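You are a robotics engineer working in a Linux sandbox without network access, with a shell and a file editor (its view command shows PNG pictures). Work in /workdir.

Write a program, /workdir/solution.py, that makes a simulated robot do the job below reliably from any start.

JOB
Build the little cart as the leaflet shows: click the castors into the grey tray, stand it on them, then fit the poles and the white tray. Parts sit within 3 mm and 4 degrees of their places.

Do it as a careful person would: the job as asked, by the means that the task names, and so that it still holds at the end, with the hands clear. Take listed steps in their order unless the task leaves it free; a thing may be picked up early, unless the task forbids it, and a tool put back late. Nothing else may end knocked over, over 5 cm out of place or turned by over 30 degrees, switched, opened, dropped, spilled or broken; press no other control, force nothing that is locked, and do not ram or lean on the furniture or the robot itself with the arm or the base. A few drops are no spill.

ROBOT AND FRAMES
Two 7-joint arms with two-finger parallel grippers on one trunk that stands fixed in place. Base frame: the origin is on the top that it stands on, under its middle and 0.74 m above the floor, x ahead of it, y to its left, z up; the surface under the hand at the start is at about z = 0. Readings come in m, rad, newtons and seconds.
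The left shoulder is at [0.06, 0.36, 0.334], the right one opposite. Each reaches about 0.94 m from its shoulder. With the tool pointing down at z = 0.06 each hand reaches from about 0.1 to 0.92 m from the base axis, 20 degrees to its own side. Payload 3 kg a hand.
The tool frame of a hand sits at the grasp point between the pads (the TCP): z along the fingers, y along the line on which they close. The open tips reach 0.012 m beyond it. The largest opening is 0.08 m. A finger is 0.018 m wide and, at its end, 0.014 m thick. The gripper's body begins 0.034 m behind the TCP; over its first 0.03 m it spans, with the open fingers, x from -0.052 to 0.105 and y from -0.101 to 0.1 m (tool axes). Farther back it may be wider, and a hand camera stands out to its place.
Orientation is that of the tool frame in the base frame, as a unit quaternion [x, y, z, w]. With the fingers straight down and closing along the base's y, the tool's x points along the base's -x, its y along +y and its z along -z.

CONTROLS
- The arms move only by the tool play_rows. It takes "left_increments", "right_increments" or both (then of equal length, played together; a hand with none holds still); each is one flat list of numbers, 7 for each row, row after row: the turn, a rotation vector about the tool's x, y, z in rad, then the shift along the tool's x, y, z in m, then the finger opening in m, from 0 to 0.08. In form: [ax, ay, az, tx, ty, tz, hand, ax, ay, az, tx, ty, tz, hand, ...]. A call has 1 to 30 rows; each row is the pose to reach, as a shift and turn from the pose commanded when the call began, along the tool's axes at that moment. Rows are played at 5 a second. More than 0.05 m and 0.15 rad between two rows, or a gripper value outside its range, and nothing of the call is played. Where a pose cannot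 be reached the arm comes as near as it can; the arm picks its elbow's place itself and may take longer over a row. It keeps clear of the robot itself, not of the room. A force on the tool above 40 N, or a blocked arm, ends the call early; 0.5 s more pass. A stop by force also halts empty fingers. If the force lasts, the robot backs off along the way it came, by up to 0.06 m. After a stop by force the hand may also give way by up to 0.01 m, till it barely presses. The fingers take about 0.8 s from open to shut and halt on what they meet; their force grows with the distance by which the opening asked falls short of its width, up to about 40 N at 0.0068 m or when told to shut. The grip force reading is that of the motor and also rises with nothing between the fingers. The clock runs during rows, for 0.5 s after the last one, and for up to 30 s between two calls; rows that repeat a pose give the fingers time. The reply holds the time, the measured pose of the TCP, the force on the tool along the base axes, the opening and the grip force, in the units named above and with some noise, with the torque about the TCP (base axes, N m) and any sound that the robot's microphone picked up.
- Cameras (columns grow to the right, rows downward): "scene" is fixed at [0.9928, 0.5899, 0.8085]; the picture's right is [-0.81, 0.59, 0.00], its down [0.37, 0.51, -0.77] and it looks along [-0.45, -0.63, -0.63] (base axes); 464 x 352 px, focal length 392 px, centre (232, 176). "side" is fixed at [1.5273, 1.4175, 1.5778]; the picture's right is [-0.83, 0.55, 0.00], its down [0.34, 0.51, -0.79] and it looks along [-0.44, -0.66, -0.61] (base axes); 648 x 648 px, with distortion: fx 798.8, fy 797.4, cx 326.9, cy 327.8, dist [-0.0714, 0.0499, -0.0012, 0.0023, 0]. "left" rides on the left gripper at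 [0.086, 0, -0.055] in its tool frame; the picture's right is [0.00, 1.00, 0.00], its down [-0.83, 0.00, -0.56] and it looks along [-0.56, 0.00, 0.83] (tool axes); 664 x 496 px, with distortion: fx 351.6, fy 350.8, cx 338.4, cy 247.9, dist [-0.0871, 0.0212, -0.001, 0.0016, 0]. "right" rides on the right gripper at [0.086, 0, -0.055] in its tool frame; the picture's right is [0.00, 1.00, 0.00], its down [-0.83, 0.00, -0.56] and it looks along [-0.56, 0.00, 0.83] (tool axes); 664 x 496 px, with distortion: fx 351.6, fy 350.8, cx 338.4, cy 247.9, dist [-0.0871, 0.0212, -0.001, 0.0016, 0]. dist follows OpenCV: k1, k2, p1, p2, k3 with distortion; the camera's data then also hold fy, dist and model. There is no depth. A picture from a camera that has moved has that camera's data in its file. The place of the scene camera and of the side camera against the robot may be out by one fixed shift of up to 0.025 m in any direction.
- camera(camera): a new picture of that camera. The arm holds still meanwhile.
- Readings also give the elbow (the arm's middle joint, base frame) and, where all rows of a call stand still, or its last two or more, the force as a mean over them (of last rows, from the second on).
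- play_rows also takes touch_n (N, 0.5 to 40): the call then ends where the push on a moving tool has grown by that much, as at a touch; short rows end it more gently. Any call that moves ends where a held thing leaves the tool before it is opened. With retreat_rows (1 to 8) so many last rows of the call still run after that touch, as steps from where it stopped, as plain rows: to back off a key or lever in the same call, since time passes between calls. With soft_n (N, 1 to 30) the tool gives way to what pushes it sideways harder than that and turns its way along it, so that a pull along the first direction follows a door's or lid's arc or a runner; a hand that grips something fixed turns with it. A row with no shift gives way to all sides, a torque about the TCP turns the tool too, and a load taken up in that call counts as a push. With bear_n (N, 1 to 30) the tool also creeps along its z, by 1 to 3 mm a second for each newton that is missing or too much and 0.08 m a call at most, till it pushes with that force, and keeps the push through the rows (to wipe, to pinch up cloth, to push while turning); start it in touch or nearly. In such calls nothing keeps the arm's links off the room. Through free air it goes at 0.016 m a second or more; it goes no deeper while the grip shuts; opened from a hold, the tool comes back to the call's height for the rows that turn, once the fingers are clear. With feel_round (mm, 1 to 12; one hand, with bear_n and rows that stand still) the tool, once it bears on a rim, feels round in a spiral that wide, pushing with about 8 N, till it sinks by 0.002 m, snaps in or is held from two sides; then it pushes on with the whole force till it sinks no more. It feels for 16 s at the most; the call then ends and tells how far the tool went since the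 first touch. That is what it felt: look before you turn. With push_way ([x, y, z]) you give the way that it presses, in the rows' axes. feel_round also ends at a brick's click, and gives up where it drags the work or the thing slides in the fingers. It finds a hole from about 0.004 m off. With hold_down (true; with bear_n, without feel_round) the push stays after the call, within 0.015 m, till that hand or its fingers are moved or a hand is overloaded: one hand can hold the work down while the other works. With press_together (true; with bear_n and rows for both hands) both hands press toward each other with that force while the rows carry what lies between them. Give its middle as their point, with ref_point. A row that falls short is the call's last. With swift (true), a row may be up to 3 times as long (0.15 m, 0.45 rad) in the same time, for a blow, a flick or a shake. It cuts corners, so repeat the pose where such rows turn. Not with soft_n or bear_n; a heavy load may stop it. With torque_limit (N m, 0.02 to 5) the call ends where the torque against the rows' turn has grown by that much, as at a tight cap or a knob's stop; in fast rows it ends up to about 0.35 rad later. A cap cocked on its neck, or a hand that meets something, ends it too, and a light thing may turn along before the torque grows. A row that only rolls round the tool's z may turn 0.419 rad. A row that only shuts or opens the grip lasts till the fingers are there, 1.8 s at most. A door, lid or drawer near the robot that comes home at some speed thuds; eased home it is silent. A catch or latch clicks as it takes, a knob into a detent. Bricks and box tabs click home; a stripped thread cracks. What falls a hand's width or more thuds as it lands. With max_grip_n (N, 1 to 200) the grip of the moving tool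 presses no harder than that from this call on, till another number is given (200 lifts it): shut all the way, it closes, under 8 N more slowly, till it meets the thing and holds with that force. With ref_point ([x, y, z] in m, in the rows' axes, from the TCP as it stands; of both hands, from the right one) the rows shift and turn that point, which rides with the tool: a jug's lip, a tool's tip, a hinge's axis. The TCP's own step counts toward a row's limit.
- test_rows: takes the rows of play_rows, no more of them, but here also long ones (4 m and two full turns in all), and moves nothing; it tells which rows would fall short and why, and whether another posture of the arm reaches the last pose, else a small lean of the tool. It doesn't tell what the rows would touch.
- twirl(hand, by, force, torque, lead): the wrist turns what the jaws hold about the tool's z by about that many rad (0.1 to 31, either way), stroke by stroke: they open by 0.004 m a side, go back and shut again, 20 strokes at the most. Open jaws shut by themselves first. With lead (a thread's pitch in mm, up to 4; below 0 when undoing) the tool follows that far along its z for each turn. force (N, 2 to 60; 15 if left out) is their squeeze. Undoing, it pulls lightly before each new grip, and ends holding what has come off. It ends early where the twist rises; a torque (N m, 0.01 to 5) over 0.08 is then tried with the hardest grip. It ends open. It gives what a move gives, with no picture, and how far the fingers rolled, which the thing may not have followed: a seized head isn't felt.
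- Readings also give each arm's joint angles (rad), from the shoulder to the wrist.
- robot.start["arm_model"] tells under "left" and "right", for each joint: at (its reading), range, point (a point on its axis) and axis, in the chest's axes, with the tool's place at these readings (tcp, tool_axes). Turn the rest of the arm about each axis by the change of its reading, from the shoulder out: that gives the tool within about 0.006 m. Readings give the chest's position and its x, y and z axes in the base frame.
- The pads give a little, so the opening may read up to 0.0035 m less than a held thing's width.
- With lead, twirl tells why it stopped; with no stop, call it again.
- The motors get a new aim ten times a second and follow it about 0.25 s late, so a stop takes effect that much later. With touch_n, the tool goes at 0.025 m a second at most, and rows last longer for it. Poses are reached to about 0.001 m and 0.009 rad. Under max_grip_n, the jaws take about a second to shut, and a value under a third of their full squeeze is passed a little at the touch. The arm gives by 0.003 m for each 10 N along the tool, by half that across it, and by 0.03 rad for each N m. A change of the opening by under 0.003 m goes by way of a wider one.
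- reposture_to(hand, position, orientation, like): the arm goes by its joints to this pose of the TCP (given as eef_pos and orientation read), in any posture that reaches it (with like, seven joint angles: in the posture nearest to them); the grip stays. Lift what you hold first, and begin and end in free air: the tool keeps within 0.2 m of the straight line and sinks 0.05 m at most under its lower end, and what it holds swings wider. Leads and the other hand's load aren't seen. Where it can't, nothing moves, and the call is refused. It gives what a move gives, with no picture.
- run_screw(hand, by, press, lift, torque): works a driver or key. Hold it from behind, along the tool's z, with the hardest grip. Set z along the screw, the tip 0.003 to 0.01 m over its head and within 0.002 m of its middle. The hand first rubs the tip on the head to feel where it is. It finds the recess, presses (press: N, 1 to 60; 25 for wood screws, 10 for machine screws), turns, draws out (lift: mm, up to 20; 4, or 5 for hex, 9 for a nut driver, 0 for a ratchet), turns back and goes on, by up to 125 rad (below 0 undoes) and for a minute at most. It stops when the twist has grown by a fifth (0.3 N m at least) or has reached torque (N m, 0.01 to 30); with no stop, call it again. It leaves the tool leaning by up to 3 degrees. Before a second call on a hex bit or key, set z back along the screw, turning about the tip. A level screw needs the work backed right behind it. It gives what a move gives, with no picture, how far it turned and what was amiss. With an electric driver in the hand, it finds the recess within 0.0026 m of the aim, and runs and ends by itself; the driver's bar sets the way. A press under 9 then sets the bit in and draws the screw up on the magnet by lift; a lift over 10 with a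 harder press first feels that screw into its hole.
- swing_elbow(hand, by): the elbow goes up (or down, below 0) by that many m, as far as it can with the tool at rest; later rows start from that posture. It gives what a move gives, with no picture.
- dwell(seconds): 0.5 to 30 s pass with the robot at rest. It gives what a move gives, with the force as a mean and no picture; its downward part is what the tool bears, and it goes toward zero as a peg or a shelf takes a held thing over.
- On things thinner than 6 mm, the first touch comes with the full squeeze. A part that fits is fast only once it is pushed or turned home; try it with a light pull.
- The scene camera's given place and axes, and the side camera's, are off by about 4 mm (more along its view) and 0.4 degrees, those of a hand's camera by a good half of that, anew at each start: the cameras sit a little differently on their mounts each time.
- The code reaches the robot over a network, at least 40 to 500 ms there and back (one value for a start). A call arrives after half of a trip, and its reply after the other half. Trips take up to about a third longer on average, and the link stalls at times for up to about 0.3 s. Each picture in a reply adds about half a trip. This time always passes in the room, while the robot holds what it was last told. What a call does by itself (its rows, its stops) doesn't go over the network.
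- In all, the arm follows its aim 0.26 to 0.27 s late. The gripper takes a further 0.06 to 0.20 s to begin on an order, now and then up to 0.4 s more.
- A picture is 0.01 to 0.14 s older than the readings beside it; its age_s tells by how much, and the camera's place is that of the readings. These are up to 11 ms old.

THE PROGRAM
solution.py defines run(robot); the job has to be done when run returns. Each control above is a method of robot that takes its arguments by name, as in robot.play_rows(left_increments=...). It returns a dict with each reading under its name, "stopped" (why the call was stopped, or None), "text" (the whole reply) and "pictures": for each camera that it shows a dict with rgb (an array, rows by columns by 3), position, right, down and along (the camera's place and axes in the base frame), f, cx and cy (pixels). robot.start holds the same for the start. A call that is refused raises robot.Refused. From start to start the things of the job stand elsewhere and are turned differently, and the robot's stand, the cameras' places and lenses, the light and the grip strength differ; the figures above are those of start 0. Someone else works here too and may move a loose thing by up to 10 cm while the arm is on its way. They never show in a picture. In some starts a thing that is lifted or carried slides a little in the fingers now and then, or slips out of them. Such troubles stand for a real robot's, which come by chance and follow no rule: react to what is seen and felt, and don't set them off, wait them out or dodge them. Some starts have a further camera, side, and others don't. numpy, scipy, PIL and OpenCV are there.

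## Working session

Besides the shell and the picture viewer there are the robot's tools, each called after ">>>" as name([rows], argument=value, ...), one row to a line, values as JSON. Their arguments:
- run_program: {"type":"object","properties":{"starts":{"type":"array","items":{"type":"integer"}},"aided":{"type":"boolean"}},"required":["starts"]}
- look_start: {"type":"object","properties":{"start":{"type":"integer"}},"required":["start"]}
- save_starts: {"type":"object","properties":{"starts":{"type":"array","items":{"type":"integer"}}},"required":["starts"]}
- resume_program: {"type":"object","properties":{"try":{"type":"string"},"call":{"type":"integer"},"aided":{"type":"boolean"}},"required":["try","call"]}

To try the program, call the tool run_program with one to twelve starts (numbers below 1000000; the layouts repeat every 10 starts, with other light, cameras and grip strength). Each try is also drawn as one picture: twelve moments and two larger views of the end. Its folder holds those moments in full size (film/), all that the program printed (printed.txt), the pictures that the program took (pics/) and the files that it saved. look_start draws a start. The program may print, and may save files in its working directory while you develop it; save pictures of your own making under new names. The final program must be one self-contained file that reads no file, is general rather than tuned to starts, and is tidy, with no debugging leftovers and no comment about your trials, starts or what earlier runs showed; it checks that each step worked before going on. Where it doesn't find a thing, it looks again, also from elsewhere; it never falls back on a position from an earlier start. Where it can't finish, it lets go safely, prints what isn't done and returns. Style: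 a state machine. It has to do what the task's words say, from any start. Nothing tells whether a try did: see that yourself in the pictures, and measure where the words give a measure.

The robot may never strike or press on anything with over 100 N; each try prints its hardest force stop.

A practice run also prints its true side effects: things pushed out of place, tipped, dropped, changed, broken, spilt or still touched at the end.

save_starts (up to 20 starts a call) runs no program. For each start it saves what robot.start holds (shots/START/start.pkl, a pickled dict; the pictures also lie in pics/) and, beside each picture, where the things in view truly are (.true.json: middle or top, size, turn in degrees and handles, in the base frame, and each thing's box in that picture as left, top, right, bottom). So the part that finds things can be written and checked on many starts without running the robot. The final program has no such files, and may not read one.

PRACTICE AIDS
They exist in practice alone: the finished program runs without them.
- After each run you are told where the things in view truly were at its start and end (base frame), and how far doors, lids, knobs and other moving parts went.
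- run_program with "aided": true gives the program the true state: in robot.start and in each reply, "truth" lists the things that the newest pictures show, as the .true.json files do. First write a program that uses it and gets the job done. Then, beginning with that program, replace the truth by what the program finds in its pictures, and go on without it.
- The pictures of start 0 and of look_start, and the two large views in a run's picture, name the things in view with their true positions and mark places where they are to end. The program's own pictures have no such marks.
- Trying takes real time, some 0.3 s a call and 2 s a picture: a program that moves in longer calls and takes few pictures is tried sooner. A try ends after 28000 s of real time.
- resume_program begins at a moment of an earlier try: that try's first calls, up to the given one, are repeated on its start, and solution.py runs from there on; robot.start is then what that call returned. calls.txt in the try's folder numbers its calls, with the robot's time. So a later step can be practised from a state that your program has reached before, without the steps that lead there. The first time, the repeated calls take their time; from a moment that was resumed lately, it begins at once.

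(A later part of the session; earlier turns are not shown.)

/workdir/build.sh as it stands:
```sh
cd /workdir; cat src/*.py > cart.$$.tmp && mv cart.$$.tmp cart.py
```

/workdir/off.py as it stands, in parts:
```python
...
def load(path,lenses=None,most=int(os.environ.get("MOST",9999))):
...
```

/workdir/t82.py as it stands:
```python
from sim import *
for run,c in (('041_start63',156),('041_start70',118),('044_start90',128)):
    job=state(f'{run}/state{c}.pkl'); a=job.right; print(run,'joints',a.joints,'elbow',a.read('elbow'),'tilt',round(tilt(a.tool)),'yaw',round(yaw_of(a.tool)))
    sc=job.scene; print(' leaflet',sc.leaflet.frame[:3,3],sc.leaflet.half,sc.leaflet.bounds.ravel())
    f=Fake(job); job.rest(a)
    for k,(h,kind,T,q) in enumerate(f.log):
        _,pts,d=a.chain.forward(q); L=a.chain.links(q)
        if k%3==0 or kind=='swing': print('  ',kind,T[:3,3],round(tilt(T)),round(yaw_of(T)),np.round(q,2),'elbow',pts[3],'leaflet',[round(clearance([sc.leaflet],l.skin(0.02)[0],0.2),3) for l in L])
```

```bash
cd /workdir; sh build.sh; timeout 300 python t82.py 2>&1 | cut -c1-220
```

```text
041_start63 joints [ 1.489  0.73  -0.86   2.157 -0.6   -0.024  1.51 ] elbow [ 0.145  -0.1146  0.532 ] tilt 39 yaw 0
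 leaflet [ 0.1125 -0.0701  0.0964] [0.1    0.2241 0.15  ] [-0.0438 -0.2969 -0.0813  0.2687  0.1567  0.2741]
   row [0.5612 0.0124 0.113 ] 39 0 [ 1.5   0.72 -0.9   2.21 -0.62 -0.07  1.51] elbow [ 0.1419 -0.1182  0.5375] leaflet [np.float64(0.045), 0.2, 0.2, np.float64(0.166), np.float64(0.101), np.float64(0.101), np.float64(0.1
   row [ 0.5612 -0.0476  0.113 ] 39 0 [ 1.52  0.73 -1.01  2.33 -0.65 -0.21  1.5 ] elbow [ 0.1411 -0.1196  0.5396] leaflet [np.float64(0.045), 0.2, 0.2, np.float64(0.167), np.float64(0.104), np.float64(0.103), np.float64(
   row [ 0.5612 -0.1076  0.113 ] 39 0 [ 1.51  0.76 -1.1   2.43 -0.67 -0.36  1.46] elbow [ 0.1475 -0.1191  0.5363] leaflet [np.float64(0.045), 0.2, np.float64(0.198), np.float64(0.166), np.float64(0.106), np.float64(0.105
   row [ 0.5612 -0.1276  0.1511] 39 0 [ 1.55  0.64 -1.2   2.48 -0.77 -0.32  1.43] elbow [ 0.1413 -0.1484  0.569 ] leaflet [np.float64(0.048), 0.2, 0.2, np.float64(0.199), np.float64(0.124), np.float64(0.119), np.float64(
   row [ 0.5612 -0.1276  0.2083] 39 0 [ 1.69  0.4  -1.35  2.49 -0.86 -0.13  1.38] elbow [ 0.1236 -0.2117  0.6179] leaflet [np.float64(0.057), 0.2, 0.2, 0.2, np.float64(0.161), np.float64(0.14), np.float64(0.143)]
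   row [ 0.5612 -0.1276  0.2656] 39 0 [ 2.12  0.18 -1.76  2.48 -0.93  0.1   1.31] elbow [ 0.1082 -0.284   0.6479] leaflet [np.float64(0.068), 0.2, 0.2, 0.2, np.float64(0.198), np.float64(0.162), np.float64(0.162)]
   row [ 0.5612 -0.1276  0.3228] 39 0 [ 2.69  0.24 -2.28  2.5  -0.51  0.19  0.93] elbow [ 0.0677 -0.2942  0.6537] leaflet [np.float64(0.075), 0.2, 0.2, 0.2, 0.2, np.float64(0.174), np.float64(0.161)]
   row [ 0.5612 -0.1276  0.38  ] 39 0 [ 2.76  0.36 -2.31  2.46 -0.11  0.31  0.58] elbow [ 0.0281 -0.2816  0.6493] leaflet [np.float64(0.077), 0.2, 0.2, 0.2, 0.2, 0.2, np.float64(0.192)]
   swing [ 0.5681 -0.2548  0.2367] 16 10 [ 1.98  0.16 -1.73  2.44 -0.08  0.53  0.15] elbow [ 0.12   -0.2933  0.648 ] leaflet [np.float64(0.068), 0.2, 0.2, 0.2, 0.2, 0.2, 0.2]
   swing [ 0.541  -0.3415  0.2128] 1 21 [ 1.19 -0.04 -1.16  2.42 -0.05  0.75 -0.28] elbow [ 0.1384 -0.3673  0.6509] leaflet [np.float64(0.072), 0.2, 0.2, 0.2, 0.2, 0.2, 0.2]
   swing [ 0.513  -0.4266  0.2875] 6 33 [ 0.41 -0.23 -0.58  2.41 -0.03  0.97 -0.72] elbow [ 0.073  -0.4037  0.6574] leaflet [np.float64(0.084), 0.2, 0.2, 0.2, 0.2, 0.2, 0.2]
   swing [ 0.45 -0.51  0.38] 0 45 [-0.37 -0.43 -0.    2.39 -0.    1.18 -1.15] elbow [ 0.0069 -0.3397  0.6556] leaflet [np.float64(0.077), 0.2, 0.2, 0.2, 0.2, 0.2, 0.2]
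   swing [ 0.45 -0.51  0.38] 0 45 [-0.37 -0.43 -0.    2.39 -0.    1.18 -1.15] elbow [ 0.0069 -0.3397  0.6556] leaflet [np.float64(0.077), 0.2, 0.2, 0.2, 0.2, 0.2, 0.2]
041_start70 joints [ 1.543  0.684 -0.817  2.08  -1.482  0.342 -0.653] elbow [ 0.1263 -0.119   0.5401] tilt 55 yaw 173
 leaflet [ 0.1293 -0.0627  0.0964] [0.1    0.2263 0.15  ] [-0.0308 -0.2942 -0.0813  0.2895  0.1688  0.2741]
   row [0.5396 0.0202 0.1171] 55 173 [ 1.56  0.67 -0.85  2.12 -1.56  0.32 -0.59] elbow [ 0.1256 -0.122   0.5481] leaflet [np.float64(0.054), 0.2, 0.2, np.float64(0.172), np.float64(0.102), np.float64(0.101), np.float64(0
   row [ 0.5396 -0.0398  0.1171] 55 173 [ 1.57  0.63 -0.93  2.21 -1.83  0.29 -0.37] elbow [ 0.1266 -0.1337  0.5601] leaflet [np.float64(0.055), 0.2, 0.2, np.float64(0.183), np.float64(0.124), np.float64(0.124), np.float6
   row [ 0.5396 -0.0998  0.1171] 55 173 [ 1.52  0.56 -0.95  2.3  -2.12  0.31 -0.16] elbow [ 0.1369 -0.1541  0.5758] leaflet [np.float64(0.057), 0.2, 0.2, np.float64(0.199), np.float64(0.147), np.float64(0.148), np.float6
   row [ 0.5396 -0.1198  0.1553] 55 173 [ 1.6   0.44 -1.08  2.36 -2.13  0.31 -0.26] elbow [ 0.1282 -0.1873  0.6029] leaflet [np.float64(0.061), 0.2, 0.2, 0.2, np.float64(0.165), np.float64(0.161), np.float64(0.164)]
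   row [ 0.5396 -0.1198  0.2126] 55 173 [ 1.84  0.27 -1.36  2.42 -1.94  0.33 -0.58] elbow [ 0.1101 -0.2395  0.6336] leaflet [np.float64(0.069), 0.2, 0.2, 0.2, np.float64(0.182), np.float64(0.161), np.float64(0.152)]
   row [ 0.5396 -0.1198  0.2699] 55 173 [ 2.3   0.29 -1.85  2.45 -1.72  0.26 -0.86] elbow [ 0.0736 -0.2562  0.6435] leaflet [np.float64(0.075), 0.2, 0.2, 0.2, np.float64(0.194), np.float64(0.161), np.float64(0.148)]
   row [ 0.5396 -0.1198  0.3272] 55 173 [ 2.51  0.42 -2.11  2.49 -1.34  0.15 -1.23] elbow [ 0.0297 -0.2491  0.6398] leaflet [np.float64(0.076), 0.2, 0.2, 0.2, np.float64(0.198), np.float64(0.154), np.float64(0.151)]
   row [ 0.5396 -0.1198  0.3845] 55 173 [ 2.72  0.47 -2.31  2.52 -0.95  0.19 -1.65] elbow [ 0.0001 -0.2664  0.6412] leaflet [np.float64(0.081), 0.2, 0.2, 0.2, 0.2, np.float64(0.156), np.float64(0.16)]
   row [ 0.5396 -0.1198  0.4418] 55 173 [ 2.77  0.56 -2.34  2.5  -0.5   0.25 -2.06] elbow [-0.0298 -0.2619  0.6324] leaflet [np.float64(0.079), 0.2, 0.2, 0.2, 0.2, np.float64(0.176), np.float64(0.165)]
   swing [ 0.5893 -0.2694  0.2861] 30 138 [ 2.    0.34 -1.77  2.37 -0.23  0.6  -1.98] elbow [ 0.0962 -0.2444  0.6375] leaflet [np.float64(0.069), 0.2, 0.2, 0.2, 0.2, 0.2, 0.2]
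   swing [ 0.5633 -0.3662  0.2337] 11 105 [ 1.21  0.08 -1.18  2.3  -0.15  0.88 -1.7 ] elbow [ 0.1512 -0.3344  0.6467] leaflet [np.float64(0.074), 0.2, 0.2, 0.2, 0.2, 0.2, 0.2]
   swing [ 0.5318 -0.4479  0.3334] 5 75 [ 0.42 -0.18 -0.59  2.22 -0.08  1.16 -1.43] elbow [ 0.0874 -0.3979  0.6573] leaflet [np.float64(0.088), 0.2, 0.2, 0.2, 0.2, 0.2, 0.2]
   swing [ 0.45 -0.51  0.48] 0 45 [-0.37 -0.45  0.    2.15 -0.    1.44 -1.15] elbow [ 0.0021 -0.3375  0.6547] leaflet [np.float64(0.082), 0.2, 0.2, 0.2, 0.2, 0.2, 0.2]
   swing [ 0.45 -0.51  0.46] 0 45 [-0.37 -0.45  0.    2.2  -0.    1.39 -1.15] elbow [ 0.001  -0.3371  0.6545] leaflet [np.float64(0.082), 0.2, 0.2, 0.2, 0.2, 0.2, 0.2]
   swing [ 0.45 -0.51  0.42] 0 45 [-0.37 -0.45  0.    2.3  -0.    1.29 -1.15] elbow [ 0.0017 -0.3374  0.6547] leaflet [np.float64(0.082), 0.2, 0.2, 0.2, 0.2, 0.2, 0.2]
   swing [ 0.45 -0.51  0.38] 0 45 [-0.37 -0.43  0.    2.39 -0.    1.18 -1.15] elbow [ 0.0069 -0.3394  0.6557] leaflet [np.float64(0.083), 0.2, 0.2, 0.2, 0.2, 0.2, 0.2]
044_start90 joints [ 1.592  0.721 -0.894  2.164 -0.607  0.106  1.656] elbow [ 0.1173 -0.1107  0.5355] tilt 40 yaw -7
 leaflet [ 0.1276 -0.066   0.0964] [0.1   0.226 0.15 ] [-0.0247 -0.292  -0.0813  0.28    0.16    0.2741]
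   row [0.5397 0.0218 0.1152] 40 -7 [ 1.61  0.71 -0.94  2.22 -0.63  0.06  1.66] elbow [ 0.1172 -0.1138  0.5408] leaflet [np.float64(0.054), 0.2, 0.2, np.float64(0.157), np.float64(0.071), np.float64(0.067), np.float64(0.
   row [ 0.5397 -0.0382  0.1152] 40 -7 [ 1.65  0.73 -1.06  2.35 -0.68 -0.09  1.68] elbow [ 0.1123 -0.1145  0.5429] leaflet [np.float64(0.054), 0.2, 0.2, np.float64(0.155), np.float64(0.072), np.float64(0.068), np.float64
   row [ 0.5397 -0.0982  0.1152] 40 -7 [ 1.66  0.78 -1.17  2.46 -0.71 -0.25  1.66] elbow [ 0.1128 -0.1093  0.5365] leaflet [np.float64(0.053), 0.2, 0.2, np.float64(0.148), np.float64(0.071), np.float64(0.069), np.float64
   row [ 0.5397 -0.1182  0.1531] 40 -7 [ 1.72  0.66 -1.28  2.51 -0.78 -0.21  1.61] elbow [ 0.1076 -0.1384  0.5691] leaflet [np.float64(0.056), 0.2, 0.2, np.float64(0.184), np.float64(0.095), np.float64(0.084), np.float64
   row [ 0.5397 -0.1182  0.2098] 40 -7 [ 1.9   0.44 -1.47  2.52 -0.84 -0.03  1.53] elbow [ 0.0926 -0.1996  0.6166] leaflet [np.float64(0.066), 0.2, 0.2, 0.2, np.float64(0.142), np.float64(0.105), np.float64(0.108)]
   row [ 0.5397 -0.1182  0.2665] 40 -7 [ 2.31  0.28 -1.87  2.52 -0.84  0.16  1.41] elbow [ 0.0762 -0.261   0.6448] leaflet [np.float64(0.077), 0.2, 0.2, 0.2, np.float64(0.181), np.float64(0.126), np.float64(0.125)]
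   row [ 0.5397 -0.1182  0.3233] 40 -7 [ 2.7   0.32 -2.23  2.52 -0.55  0.27  1.13] elbow [ 0.0419 -0.2793  0.65  ] leaflet [np.float64(0.084), 0.2, 0.2, 0.2, 0.2, np.float64(0.144), np.float64(0.133)]
   row [ 0.5397 -0.1182  0.38  ] 40 -7 [ 2.76  0.44 -2.27  2.48 -0.19  0.37  0.81] elbow [ 0.0042 -0.2695  0.6428] leaflet [np.float64(0.084), 0.2, 0.2, 0.2, 0.2, np.float64(0.178), np.float64(0.162)]
   swing [ 0.5534 -0.2537  0.2283] 19 5 [ 1.98  0.22 -1.7   2.46 -0.14  0.58  0.32] elbow [ 0.1121 -0.2741  0.6448] leaflet [np.float64(0.074), 0.2, 0.2, 0.2, 0.2, np.float64(0.197), np.float64(0.189)]
   swing [ 0.5282 -0.3403  0.1992] 6 17 [ 1.2   0.   -1.14  2.43 -0.1   0.78 -0.17] elbow [ 0.1428 -0.3542  0.6499] leaflet [np.float64(0.079), 0.2, 0.2, 0.2, 0.2, 0.2, 0.2]
   swing [ 0.5074 -0.4239  0.2771] 6 32 [ 0.41 -0.21 -0.57  2.41 -0.05  0.98 -0.66] elbow [ 0.0789 -0.4003  0.6576] leaflet [np.float64(0.091), 0.2, 0.2, 0.2, 0.2, 0.2, 0.2]
   swing [ 0.45 -0.51  0.38] 0 45 [-0.37 -0.43  0.    2.39  0.    1.18 -1.15] elbow [ 0.007  -0.3397  0.6557] leaflet [np.float64(0.085), 0.2, 0.2, 0.2, 0.2, 0.2, 0.2]
   swing [ 0.45 -0.51  0.38] 0 45 [-0.37 -0.43  0.    2.39  0.    1.18 -1.15] elbow [ 0.007  -0.3397  0.6557] leaflet [np.float64(0.085), 0.2, 0.2, 0.2, 0.2, 0.2, 0.2]
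```

```bash
cd /workdir; ls runs/041_start63 | head -20; sed -n 155,162p runs/041_start63/calls.txt | cut -c1-400; cat devrun.py; python - <<'E'
import pickle,numpy as np
s=pickle.load(open('shots/0/start.pkl','rb'))
m=s['arm_model']['right']
for k in m: print(k,np.round(m[k],3).tolist())
E
```

```text
__pycache__
calls.txt
cart_used.py
film
film.png
log.pks
pics
printed.txt
solution.py
state0.pkl
state107.pkl
state115.pkl
state127.pkl
state129.pkl
state136.pkl
state144.pkl
state156.pkl
state170.pkl
state180.pkl
state182.pkl
155 419.7 s play_rows
156 421.3 s play_rows
157 426.8 s play_rows
158 429.4 s reposture_to
159 431.8 s reposture_to
160 434.1 s reposture_to
161 436.5 s reposture_to
162 437.7 s reposture_to
"""dev entry: runs cart.Job under the Spy, tracing states and fits into trace.txt"""
import sys; sys.path.insert(0,'/workdir')
from devrig import *
import os, importlib.util, shutil, traceback, re
def load_cart():
    shutil.copy('/workdir/cart_run.py','cart_used.py')
    spec=importlib.util.spec_from_file_location('cart','cart_used.py'); m=importlib.util.module_from_spec(spec); sys.modules['cart']=m; spec.loader.exec_module(m); return m
STATES='set_down lay_down survey calibrate_cameras take_stock fetch_castor fetch_grey_tray fetch_pole fetch_white_tray hand_over place inspect press_white_tray recover finish seek_pole make_room'.split()
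MODELS='GREY_TRAY WHITE_TRAY BOARD CASTOR POLE STRAY ANY_POLE'.split()
class Until(Exception): pass
def relink(cart,job):
    sc=job.scene; sc.grey.model,sc.white.model=cart.GREY_TRAY,cart.WHITE_TRAY
    for t in sc.things+[sc.grey,sc.white,sc.board]:
        for n in MODELS:
            m=getattr(cart,n,None)
            if m and getattr(t.model,'name',None)==n: t.model=m
def instrument(cart,spy,job):
    t0=time.time(); cart.Job.MOST_SETBACKS=int(open('/workdir/setbacks').read())
    for n in MODELS:
        if hasattr(cart,n): getattr(cart,n).name=n
    def wrap(name):
        f=getattr(cart.Job,name)
        def g(self):
            if name==spy.until: raise Until()
            spy.tag=name; print(f'== {name} call {spy.calls} pic {spy.n} t {spy.rd["t"]:.0f} real {time.time()-t0:.0f} cpu {time.process_time():.0f}',flush=True)
            rig=job.rig; r=rig.robot; rd=rig.reading; rig.robot=None; rig.reading={k:v for k,v in rd.items() if k!='pictures'}
            ov=job.overview; job.overview=ov if name=='calibrate_cameras' else []; pickle.dump((name,job),open(f"state{spy.calls}.pkl","wb")); job.overview=ov; rig.robot=r; rig.reading=rd
            return f(self)
        g.__name__=name; setattr(cart.Job,name,g)
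    for n in STATES:
        if hasattr(cart.Job,n): wrap(n)
    cf=cart.Scene.confirm; fit=cart.fit; last=[]
    def fit2(*a,**k):
        r=fit(*a,**k); last.append(round(r[1],2)); return r
    cart.fit=fit2
    def confirm(self,thing,pictures,*a,**k):
        last.clear(); b=thing.frame; r=cf(self,thing,pictures,*a,**k); d,ang=cart.gap_between(b,thing.frame)
        if spy.tag not in('survey','calibrate_cameras','take_stock') or thing.kind not in('pole','castor'): print(f'    fit {thing.kind} pic{spy.n-1} {last} moved {d*1000:.1f} {ang:.1f} -> {desc(thing.frame)}')
        return r
    cart.Scene.confirm=confirm
    up=cart.Scene.update
    def update(self,pictures):
        up(self,pictures); print('    things',' '.join(f"{t.kind[:3]}@{getattr(t.carrier,'kind',getattr(t.carrier,'side','-'))[:2]}"+(f'{np.round(t.centre*1000)}' if t.carrier is None else '') for t in self.things))
    cart.Scene.update=update
    import json; drops=json.load(open('/workdir/drops')); rng=np.random.default_rng(int(abs(spy.start['right_eef_pos'][0]*1e4+spy.start['right_wrist_force'][0]*10))+drops.get('seed',0)); arun=cart.Arm.run; dropped=[]
    drops=drops.get(os.path.basename(os.getcwd()).split('start')[-1],drops.get('all',{})); spy.until=drops.get('until')
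    def run2(self,poses,**o):
        kind=job.part and job.part.kind
        if self.load and len(poses)>12 and spy.tag in('place','hand_over') and drops.get(kind) and job.part.holder is self and (share:=drops[kind].pop(0)):
            k=min(int(len(poses)*share),len(poses)); n=max(0,k-20); poses=poses+[poses[-1]]*4
            if n: arun(self,poses[:n],**o)
            w=self.width; call=job.rig.call
            def call2(control,**a):
                for key in a:
                    if 'increments' in key: r=np.array(a[key]).reshape(-1,7); r[k-n:,6]=min(0.08,w+0.016); a[key]=r.ravel().tolist()
                return call(control,**a)
            job.rig.call=call2; self.play(poses[n:k+4]); del job.rig.call
            self.grip(min(0.08,w+0.016))
            if 'tray' in kind: self.move(self.aim@cart.pose(-0.03*cart.Z))
            self.grip(0.0); print('  DROPPED',kind,self.tool[:3,3],self.width)
            raise cart.Trouble('dropped on purpose')
        return arun(self,poses,**o)
    cart.Arm.run=run2
    ins=cart.Job.insert
    def insert(self,seat):
        off=drops.get('offset')
        if off and (d:=off.pop(0)):
            a=rng.uniform(0,6.28); print('  OFFSET',d,a); self.grasp=self.grasp._replace(frame=cart.inverse(cart.seat_frame(seat))@cart.shifted(cart.seat_frame(seat)@self.grasp.frame,np.array([np.cos(a),np.sin(a),0])*d/1000))
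        return ins(self,seat)
    cart.Job.insert=insert
def traced(spy,f):
    out=sys.stdout; sys.stdout=open('trace.txt','w',buffering=1)
    try: f()
    except Until: print('finish: stopped on purpose')
    except Exception: traceback.print_exc(file=sys.stdout); print('CRASH')
    sys.stdout.close(); sys.stdout=out
    lines=open('trace.txt').read().split('\n')
    bad=[l[:90] for l in lines if re.match(r'^[a-z_]+: |The cart|Not done|CRASH|\w+Error',l)]
    print('; '.join(bad[:7]+bad[7:][-2:]), '| t',spy.rd['t'],'calls',spy.calls)
def run(robot):
    cart=load_cart(); spy=Spy(robot,False); job=cart.Job(spy); instrument(cart,spy,job); traced(spy,job.run)
def resume(robot,path,hook=None):
    cart=load_cart(); spy=Spy(robot,False); name,job=pickle.load(open(path,'rb')); job.rig.robot=spy; job.rig.call('dwell',seconds=0.5)
    spy.calls=int(re.findall(r'state(\d+)',path)[0])+1
    relink(cart,job); instrument(cart,spy,job)
    def go():
        n=(hook(cart,job) if hook else None) or name
        job.run(getattr(job,n))
    traced(spy,go)
at [-0.389, -0.451, -0.008, 2.447, -0.004, 1.146, -0.394]
range [[-2.862, 2.862], [-1.728, 1.728], [-2.862, 2.862], [0.105, 3.037], [-2.862, 2.862], [-0.576, 3.124], [-3.648, 2.077]]
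point [[0.06, -0.36, 0.0], [0.06, -0.36, 0.0], [-0.068, -0.308, 0.284], [0.001, -0.337, 0.32], [0.355, -0.484, 0.237], [0.355, -0.484, 0.237], [0.436, -0.518, 0.13]]
axis [[0.0, 0.0, 1.0], [0.379, 0.926, 0.0], [-0.404, 0.165, 0.9], [0.386, 0.923, 0.004], [0.841, -0.35, -0.412], [0.384, 0.923, -0.0], [0.0, 0.0, -1.0]]Traceback (most recent call last):
  File "<stdin>", line 4, in <module>
    return _wrapfunc(a, 'round', decimals=decimals, out=out)
    return _wrapit(obj, method, *args, **kwds)
    result = getattr(arr, method)(*args, **kwds)
numpy._core._exceptions._UFuncOutputCastingError: Cannot cast ufunc 'multiply' output from dtype('float64') to dtype('bool') with casting rule 'same_kind'
```

```bash
cd /workdir; cat devrig.py | head -70; grep -l "leant" runs/*/trace.txt runs/*/printed.txt 2>/dev/null
```

```text
"""dev wrapper: logs pictures, prints calls"""
import sys,os,pickle,time,atexit
sys.path.insert(0,'/workdir')
import numpy as np
np.set_printoptions(precision=4,suppress=True,linewidth=200)
class Spy:
    def __init__(s,robot,verbose=True,start=None):
        s._r=robot; s.Refused=robot.Refused; s.start=dict(robot.start); s.verbose=verbose; s.tag=''; s.n=0
        s.first=start
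        s.rd=robot.start; s.f=open('log.pks','wb'); s.truth=robot.start.get('truth'); s.calls=0
    def camera(s,camera):
        r=s._r.camera(camera=camera); s.truth=r.get('truth'); s.calls+=1
        pickle.dump(dict(rd={k:v for k,v in s.rd.items() if k not in('pictures','arm_model')},pic=r['pictures'][camera],cam=camera,tag=s.tag,truth=r.get('truth'),call=s.calls),s.f); s.f.flush(); s.n+=1
        return r
    def __getattr__(s,name):
        def call(**kw):
            r=getattr(s._r,name)(**kw); s.calls+=1
            if name=='test_rows': return r
            s.rd=r
            h=kw.get('hand') or ('left' if 'left_increments' in kw else 'right')
            extra=[l for l in r['text'].split('\n') if not l.startswith(('left','right','chest','t:','stops so far'))]
            opts={k:v for k,v in kw.items() if 'increments' not in k and k not in('hand','position','orientation','like')}
            if s.verbose or r['stopped'] or extra:
                print(f'  [{s.calls}]',name[:5],h[0],r['t'],opts or '',(r['stopped'] or '')[:70],r[h+'_eef_pos'],'F',r[h+'_wrist_force'],r[h+'_torque'],'g',r[h+'_grip_width'],[e[:150] for e in extra if e!=r['stopped']] or '')
            return r
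        return call
    def tell(s,name):
        r=s.camera('scene'); out=[t for t in r['truth'] if name in t['name']]
        for t in out: print('   T',t['name'],t['centre'],t['yaw'],t['tilt'],t['foot_top_z'])
        return out
def resumed(robot,path,verbose=True):
    import cart
    st=pickle.load(open(path,'rb')); spy=Spy(robot,verbose); spy.start=st['start']; rig=cart.Rig(spy)
    rig.call('dwell',seconds=0.5)
    for a,l in zip((rig.left,rig.right),st['lens']):
        a.lens=l; a.aim=a.tool; a.opening=0 if a.read('finger_force')>5 else min(0.08,a.width)
    return spy,rig,st
def cam(pos,yaw,pitch):
    import cart
    T=cart.tool([0,0,0],yaw,pitch); return cart.shifted(T,np.array(pos)-T[:3,:3]@cart.CAMERA_AT)
def desc(T): return f"{np.round(T[:3,3]*1000,2)} yaw {np.degrees(np.arctan2(T[1,0],T[0,0])):.2f} z {np.round(T[:3,2],4)}"
runs/021_start1/trace.txt
runs/027_start0/trace.txt
runs/027_start3/trace.txt
runs/035_start5/trace.txt
runs/041_start63/trace.txt
runs/041_start70/trace.txt
runs/044_start90/trace.txt
runs/019_start0/printed.txt
runs/020_start3/printed.txt
```

```bash
cd /workdir; grep -h -B1 "leant" runs/021_start1/trace.txt runs/027_start0/trace.txt runs/027_start3/trace.txt runs/019_start0/printed.txt runs/020_start3/printed.txt | cut -c1-330; sed -n 160,182p runs/044_start90/trace.txt | cut -c1-200; ls runs/044_start90/film runs/044_start90/*.pkl | tr '\n' ' '
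```

```text
== finish call 85 pic 27 t 257 real 328 cpu 68
  [86] play_ r 265.6   [0.3399, -0.1894, 0.0924] F [0.5, 0.2, 0.5] [-0.01, 0.02, 0.01] g 0.0354 ['the right forearm leant on something, up to 21 N']
--
plan right grey tray [ 0.4569 -0.0747  0.001 ] tilts 0 90 0 [0.48 0.04 0.27]
  [138] play_ r 354.3   [0.4163, -0.0714, 0.1843] F [-0.2, 0.0, 0.6] [-0.02, -0.02, 0.04] g 0.0305 ['the right upper arm leant on something, up to 4 N']
--
plan right grey tray [ 0.4866 -0.0824  0.0008] tilts 0 90 0 [0.48 0.04 0.27]
  [207] repos r 436.7   [0.4468, -0.0828, 0.2268] F [-0.2, -0.8, -0.2] [-0.04, -0.01, 0.04] g 0.0305 ['the right upper arm leant on something, up to 4 N']
--
    fit castor pic50 [0.81] moved 1.4 0.5 -> [ 539.95 -568.57   22.68] yaw -62.48 z [ 0.4934 -0.8677  0.0605]
  [152] play_ r 485.1 {'touch_n': 4} stopped in row 5 (right hand): the arm was blocked (forearm on somethi [0.5447, -0.5692, 0.0638] F [0.0, -0.4, -0.7] [0.02, -0.04, -0.03] g 0.0564 ['the right forearm leant on something, up to 45 N', 'hardest press of base, trunk or arm so far: 43 N', 'stops so far: 1']
--
    fit castor pic28 [0.81] moved 1.0 0.2 -> [ 542.08 -608.35   20.65] yaw -57.84 z [ 0.5538 -0.8281  0.0868]
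  [91] play_ r 264.8   [0.5421, -0.6084, 0.0652] F [-0.2, 0.1, 0.2] [0.03, 0.05, -0.02] g 0.0563 ['the right wrist leant on something, up to 10 N']
--
    fit castor pic29 [0.72] moved 0.7 0.7 -> [ 541.7  -608.3    20.03] yaw -59.33 z [ 0.5549 -0.8285  0.0748]
  [93] play_ r 266.7   [0.5405, -0.6069, 0.0659] F [0.1, 0.1, -0.1] [-0.03, 0.02, 0.03] g 0.0563 ['the right wrist leant on something, up to 8 N']
  joints miss 0.0
  [94] play_ r 269.2 {'touch_n': 4} stopped in row 9 (right hand): the arm was blocked (hand on something  [0.5433, -0.6098, 0.0325] F [0.9, 0.3, -1.1] [-0.01, 0.01, -0.03] g 0.0563 ['the right wrist leant on something, up to 47 N', 'stops so far: 1']
--
== survey call 94 t 269 real 319 cpu 74
  [95] play_ r 275.9   [0.4726, -0.5355, 0.3787] F [-0.3, 0.6, 0.2] [0.04, 0.03, -0.01] g 0.0563 ['the right wrist leant on something, up to 10 N', 'stops so far: 1']
fetch_pole: there is no way to take a pole
== recover call 250 pic 67 t 558 real 644 cpu 71
== survey call 250 pic 67 t 558 real 644 cpu 71
== take_stock call 259 pic 71 t 574 real 665 cpu 71
    fit board pic70 [1.0] moved 0.7 0.0 -> [ 509.72 -402.36    0.06] yaw 0.29 z [-0.0002  0.0014  1.    ]
    fit grey tray pic70 [0.79] moved 1.7 0.1 -> [480.3  -67.68  89.12] yaw -90.01 z [-0.0009 -0.0006  1.    ]
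    fit white tray pic70 [0.88] moved 0.1 0.0 -> [487.21 260.41  40.1 ] yaw -65.55 z [-0.0008  0.0004  1.    ]
    things boa@-[ 510. -402.    0.] cas@gr cas@gr cas@gr gre@-[480. -68.  89.] whi@-[487. 260.  40.] cas@gr pol@gr pol@gr pol@gr str@-[ 499. -277.   21.]
== seek_pole call 259 pic 71 t 574 real 666 cpu 72
pole guess [ 0.4996 -0.2776  0.009 ] [-0.9681 -0.2503  0.0074] 3.656934672587844
pole fit [ 0.4962 -0.2783  0.0087] [-0.9672 -0.2538  0.0033] 0.815791800160735
== fetch_pole call 274 pic 77 t 599 real 697 cpu 75
== make_room call 276 pic 77 t 608 real 702 cpu 75
plan right grey tray [ 0.4803 -0.0677  0.0891] tilts 0 0 (0.036, 0.0035, 0.0, False) [ 0.48   -0.03    0.0891]
    fit grey tray pic77 [0.89] moved 1.4 0.3 -> [481.37 -68.11  89.86] yaw -89.75 z [-0.0009 -0.0009  1.    ]
    fit grey tray pic77 [0.91] moved 0.3 0.0 -> [481.32 -68.35  90.08] yaw -89.71 z [-0.0007 -0.0009  1.    ]
== place call 283 pic 78 t 626 real 726 cpu 76
== lay_down call 284 pic 78 t 630 real 736 cpu 77
  [285] play_ r 631.8 {'touch_n': 6} stopped in row 7 (right hand): the force on the tool changed by as muc [0.48, 0.0641, 0.0917] F [-2.9, -8.5, -10.6] [0.51, -0.14, 0.43] g 0.0045 ['the right forear
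  laid [ 0.4805 -0.0284  0.103 ] [-0.0041 -0.0013  1.    ]
  [286] play_ r 633.8   [0.4798, 0.0643, 0.0915] F [0.6, -1.2, 0.7] [0.01, -0.01, 0.0] g 0.0354 ['the right forearm leant on something, up to 25 N', 'hardest press of base, trunk or arm so far: 39 N']
  [287] play_ r 635.0   [0.4805, 0.0623, 0.1364] F [-0.3, -0.1, -0.3] [-0.02, -0.01, -0.03] g 0.0354 ['hardest press of base, trunk or arm so far: 39 N']
== survey call 287 pic 78 t 635 real 743 cpu 77
runs/044_start90/state0.pkl runs/044_start90/state105.pkl runs/044_start90/state117.pkl runs/044_start90/state128.pkl runs/044_start90/state142.pkl runs/044_start90/state152.pkl runs/044_start90/state154.pkl runs/044_start90/state157.pkl runs/044_start90/state167.pkl runs/044_start90/state175.pkl runs/044_start90/state176.pkl runs/044_start90/state178.pkl runs/044_start90/state188.pkl runs/044_start90/state204.pkl runs/044_start90/state212.pkl runs/044_start90/state219.pkl runs/044_start90/state227.pkl runs/044_start90/state234.pkl runs/044_start90/state242.pkl runs/044_start90/state249.pkl runs/044_start90/state250.pkl runs/044_start90/state259.pkl runs/044_start90/state274.pkl runs/044_start90/state276.pkl runs/044_start90/state283.pkl runs/044_start90/state284.pkl runs/044_start90/state287.pkl runs/044_start90/state298.pkl runs/044_start90/state30.pkl runs/044_start90/state314.pkl runs/044_start90/state326.pkl runs/044_start90/state338.pkl runs/044_start90/state350.pkl runs/044_start90/state362.pkl runs/044_start90/state363.pkl runs/044_start90/state389.pkl runs/044_start90/state392.pkl runs/044_start90/state40.pkl runs/044_start90/state402.pkl runs/044_start90/state414.pkl runs/044_start90/state429.pkl runs/044_start90/state441.pkl runs/044_start90/state451.pkl runs/044_start90/state459.pkl runs/044_start90/state464.pkl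 runs/044_start90/state47.pkl runs/044_start90/state55.pkl runs/044_start90/state62.pkl runs/044_start90/state70.pkl runs/044_start90/state77.pkl runs/044_start90/state9.pkl runs/044_start90/state90.pkl runs/044_start90/state92.pkl runs/044_start90/state94.pkl  runs/044_start90/film: 00_0s.png 01_43s.png 02_88s.png 03_124s.png 04_186s.png 05_266s.png 06_343s.png 07_479s.png 08_659s.png 09_828s.png 10_976s.png 11_1087s.png 
```

View /workdir/start0/pics/000_side.png

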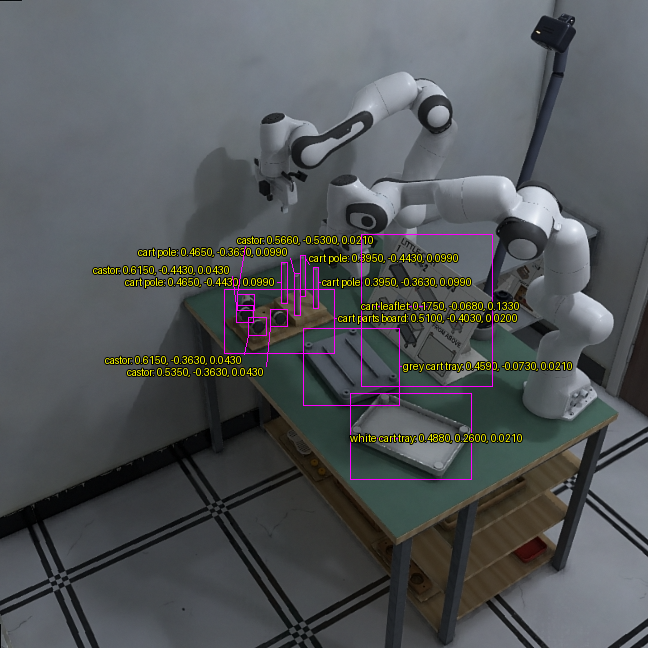

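```bash
cd /workdir; grep -n -i "mast\|WALL\b\|def obstacles" -A3 src/*.py | head -60; cat t7.py
```

```text
src/f_scene.py:91:        self.wall = wall_at(-0.68)
src/f_scene.py-92-        self.leaflet = leaflet_wedge(pose([0.33, -0.03, 0]), 0.6)
src/f_scene.py-93-        self.leaflet_seen = self.disturbed = False
src/f_scene.py-94-
--
src/f_scene.py:115:    def obstacles(self, *left_out):
src/f_scene.py-116-        """All that a hand may meet, but for some things and what rides on them."""
src/f_scene.py:117:        return [TABLE, self.wall, self.leaflet] + PEDESTALS + self.unknown + self.screens(*self.with_riders(*left_out))
src/f_scene.py-118-
src/f_scene.py-119-    @property
src/f_scene.py-120-    def trays(self):
--
src/f_scene.py:167:        self.wall = wall_at(CELLS[self.table > 0][:, 1].min())
src/f_scene.py-168-        self.find_board(pictures)
src/f_scene.py-169-        self.find_trays(pictures)
src/f_scene.py-170-        if not any(tray.holder for tray in self.trays):
--
src/f_scene.py:311:        walled = CELLS[..., 1] < self.wall.bounds[1, 1] + 0.03
src/f_scene.py-312-        inland = cv2.distanceTransform(self.table | walled, cv2.DIST_L2, 3) * CELL
src/f_scene.py-313-        spots = np.insert(CELLS[::step, ::step].reshape(-1, 2), 2, 0.0, 1)
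src/f_scene.py-314-        costs = (5 * np.linalg.norm(spots[:, :2] - near[:2], axis=1) + 25 * (0.18 - under(spots, inland)).clip(0)
--
src/g_planning.py:97:    """By a long wall from the open side, best in its middle and square to it; or roughly, by a rib on the belly."""
src/g_planning.py-98-    grasps = []
src/g_planning.py-99-    for side, yaw in itertools.product((-1, 1), (0, 180)):
src/g_planning.py-100-        for along, lean in itertools.product((0, -0.04, 0.04), (0, -25, 25)):
--
src/g_planning.py:102:            wall = pose([along, side * WALL_Y, tray.rim - depth], turn(Y, lean) @ turn(Z, yaw) @ DOWN)
src/g_planning.py:103:            grasps.append(Grasp(wall, 0.036, 0.0035, 100 * abs(along) + abs(lean) / 5))
src/g_planning.py-104-        for along in (0, -0.008, 0.008):
src/g_planning.py-105-            rib = pose([along, side * RIB_Y, -tray.height - 0.0015], turn(Z, yaw))
src/g_planning.py-106-            grasps.append(Grasp(rib, 0.03, 0.004, 30 * abs(along), True))
from off import *
import sys, devrun
sys.modules['cart']=cart
def state(path):
    name,job=pickle.load(open('runs/'+path,'rb')); devrun.relink(cart,job); sc=job.scene; [job.__dict__.setdefault(k,[]) for k in ("failed_picks","hemmed_in","parking")]; job.__dict__.setdefault("cart_placed",False); job.__dict__.setdefault("parts_fitted",0); sc.__dict__.setdefault("disturbed",False)
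    for t in sc.things+[sc.grey,sc.white,sc.board]:
        if not hasattr(t.model,'name'):
          for n in devrun.MODELS:
            m=getattr(cart,n,None)
            if m and m.edges.shape==t.model.edges.shape and np.allclose(m.edges,t.model.edges): t.model=m
    return job
def show(job,arm,part):
    t=time.time(); pl=job.planner(arm,part); t1=time.time(); plan=pl.choose(part.frame)
    print(arm.side,part.kind,part.centre,part.frame[:3,2],'time',round(t1-t,1),round(time.time()-t1,1),[len(x) for x in pl.tiers],len(pl.grasps))
    if plan:
        a,b=part.frame@plan.grasp.frame,seat_frame(plan.seat)@plan.grasp.frame
        print('   tilts',round(tilt(a)),round(tilt(b)),'yaws',round(yaw_of(a)),round(yaw_of(b)),plan.grasp[1:4],'seat',getattr(plan.seat.carrier,'kind',None),seat_frame(plan.seat)[:3,3],seat_frame(plan.seat)[:3,2])
    return plan
def pictures(run,call):
    """the job at a state, and all the pictures of the run with its lenses"""
    job=state(f'{run}/state{call}.pkl')
    pics,_=load(run,{'left':job.left.lens,'right':job.right.lens})
    return job,pics
def at(run,k,cal=None):
    """job at the last state before picture k, and that picture"""
    import re
    tr=open(f'runs/{run}/trace.txt').read()
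    call=[int(a) for a,b in re.findall(r'== \w+ call (\d+) pic (\d+)',tr) if int(b)<=k][-1]
    job=state(f'{run}/state{call}.pkl'); L=cal or {'left':job.left.lens,'right':job.right.lens}
    pics,_=load(run,L); p=pics[k]; arm=getattr(job,p.hand); p.load=[s.moved(p.tool) for s in arm.load]
    return job,p
```

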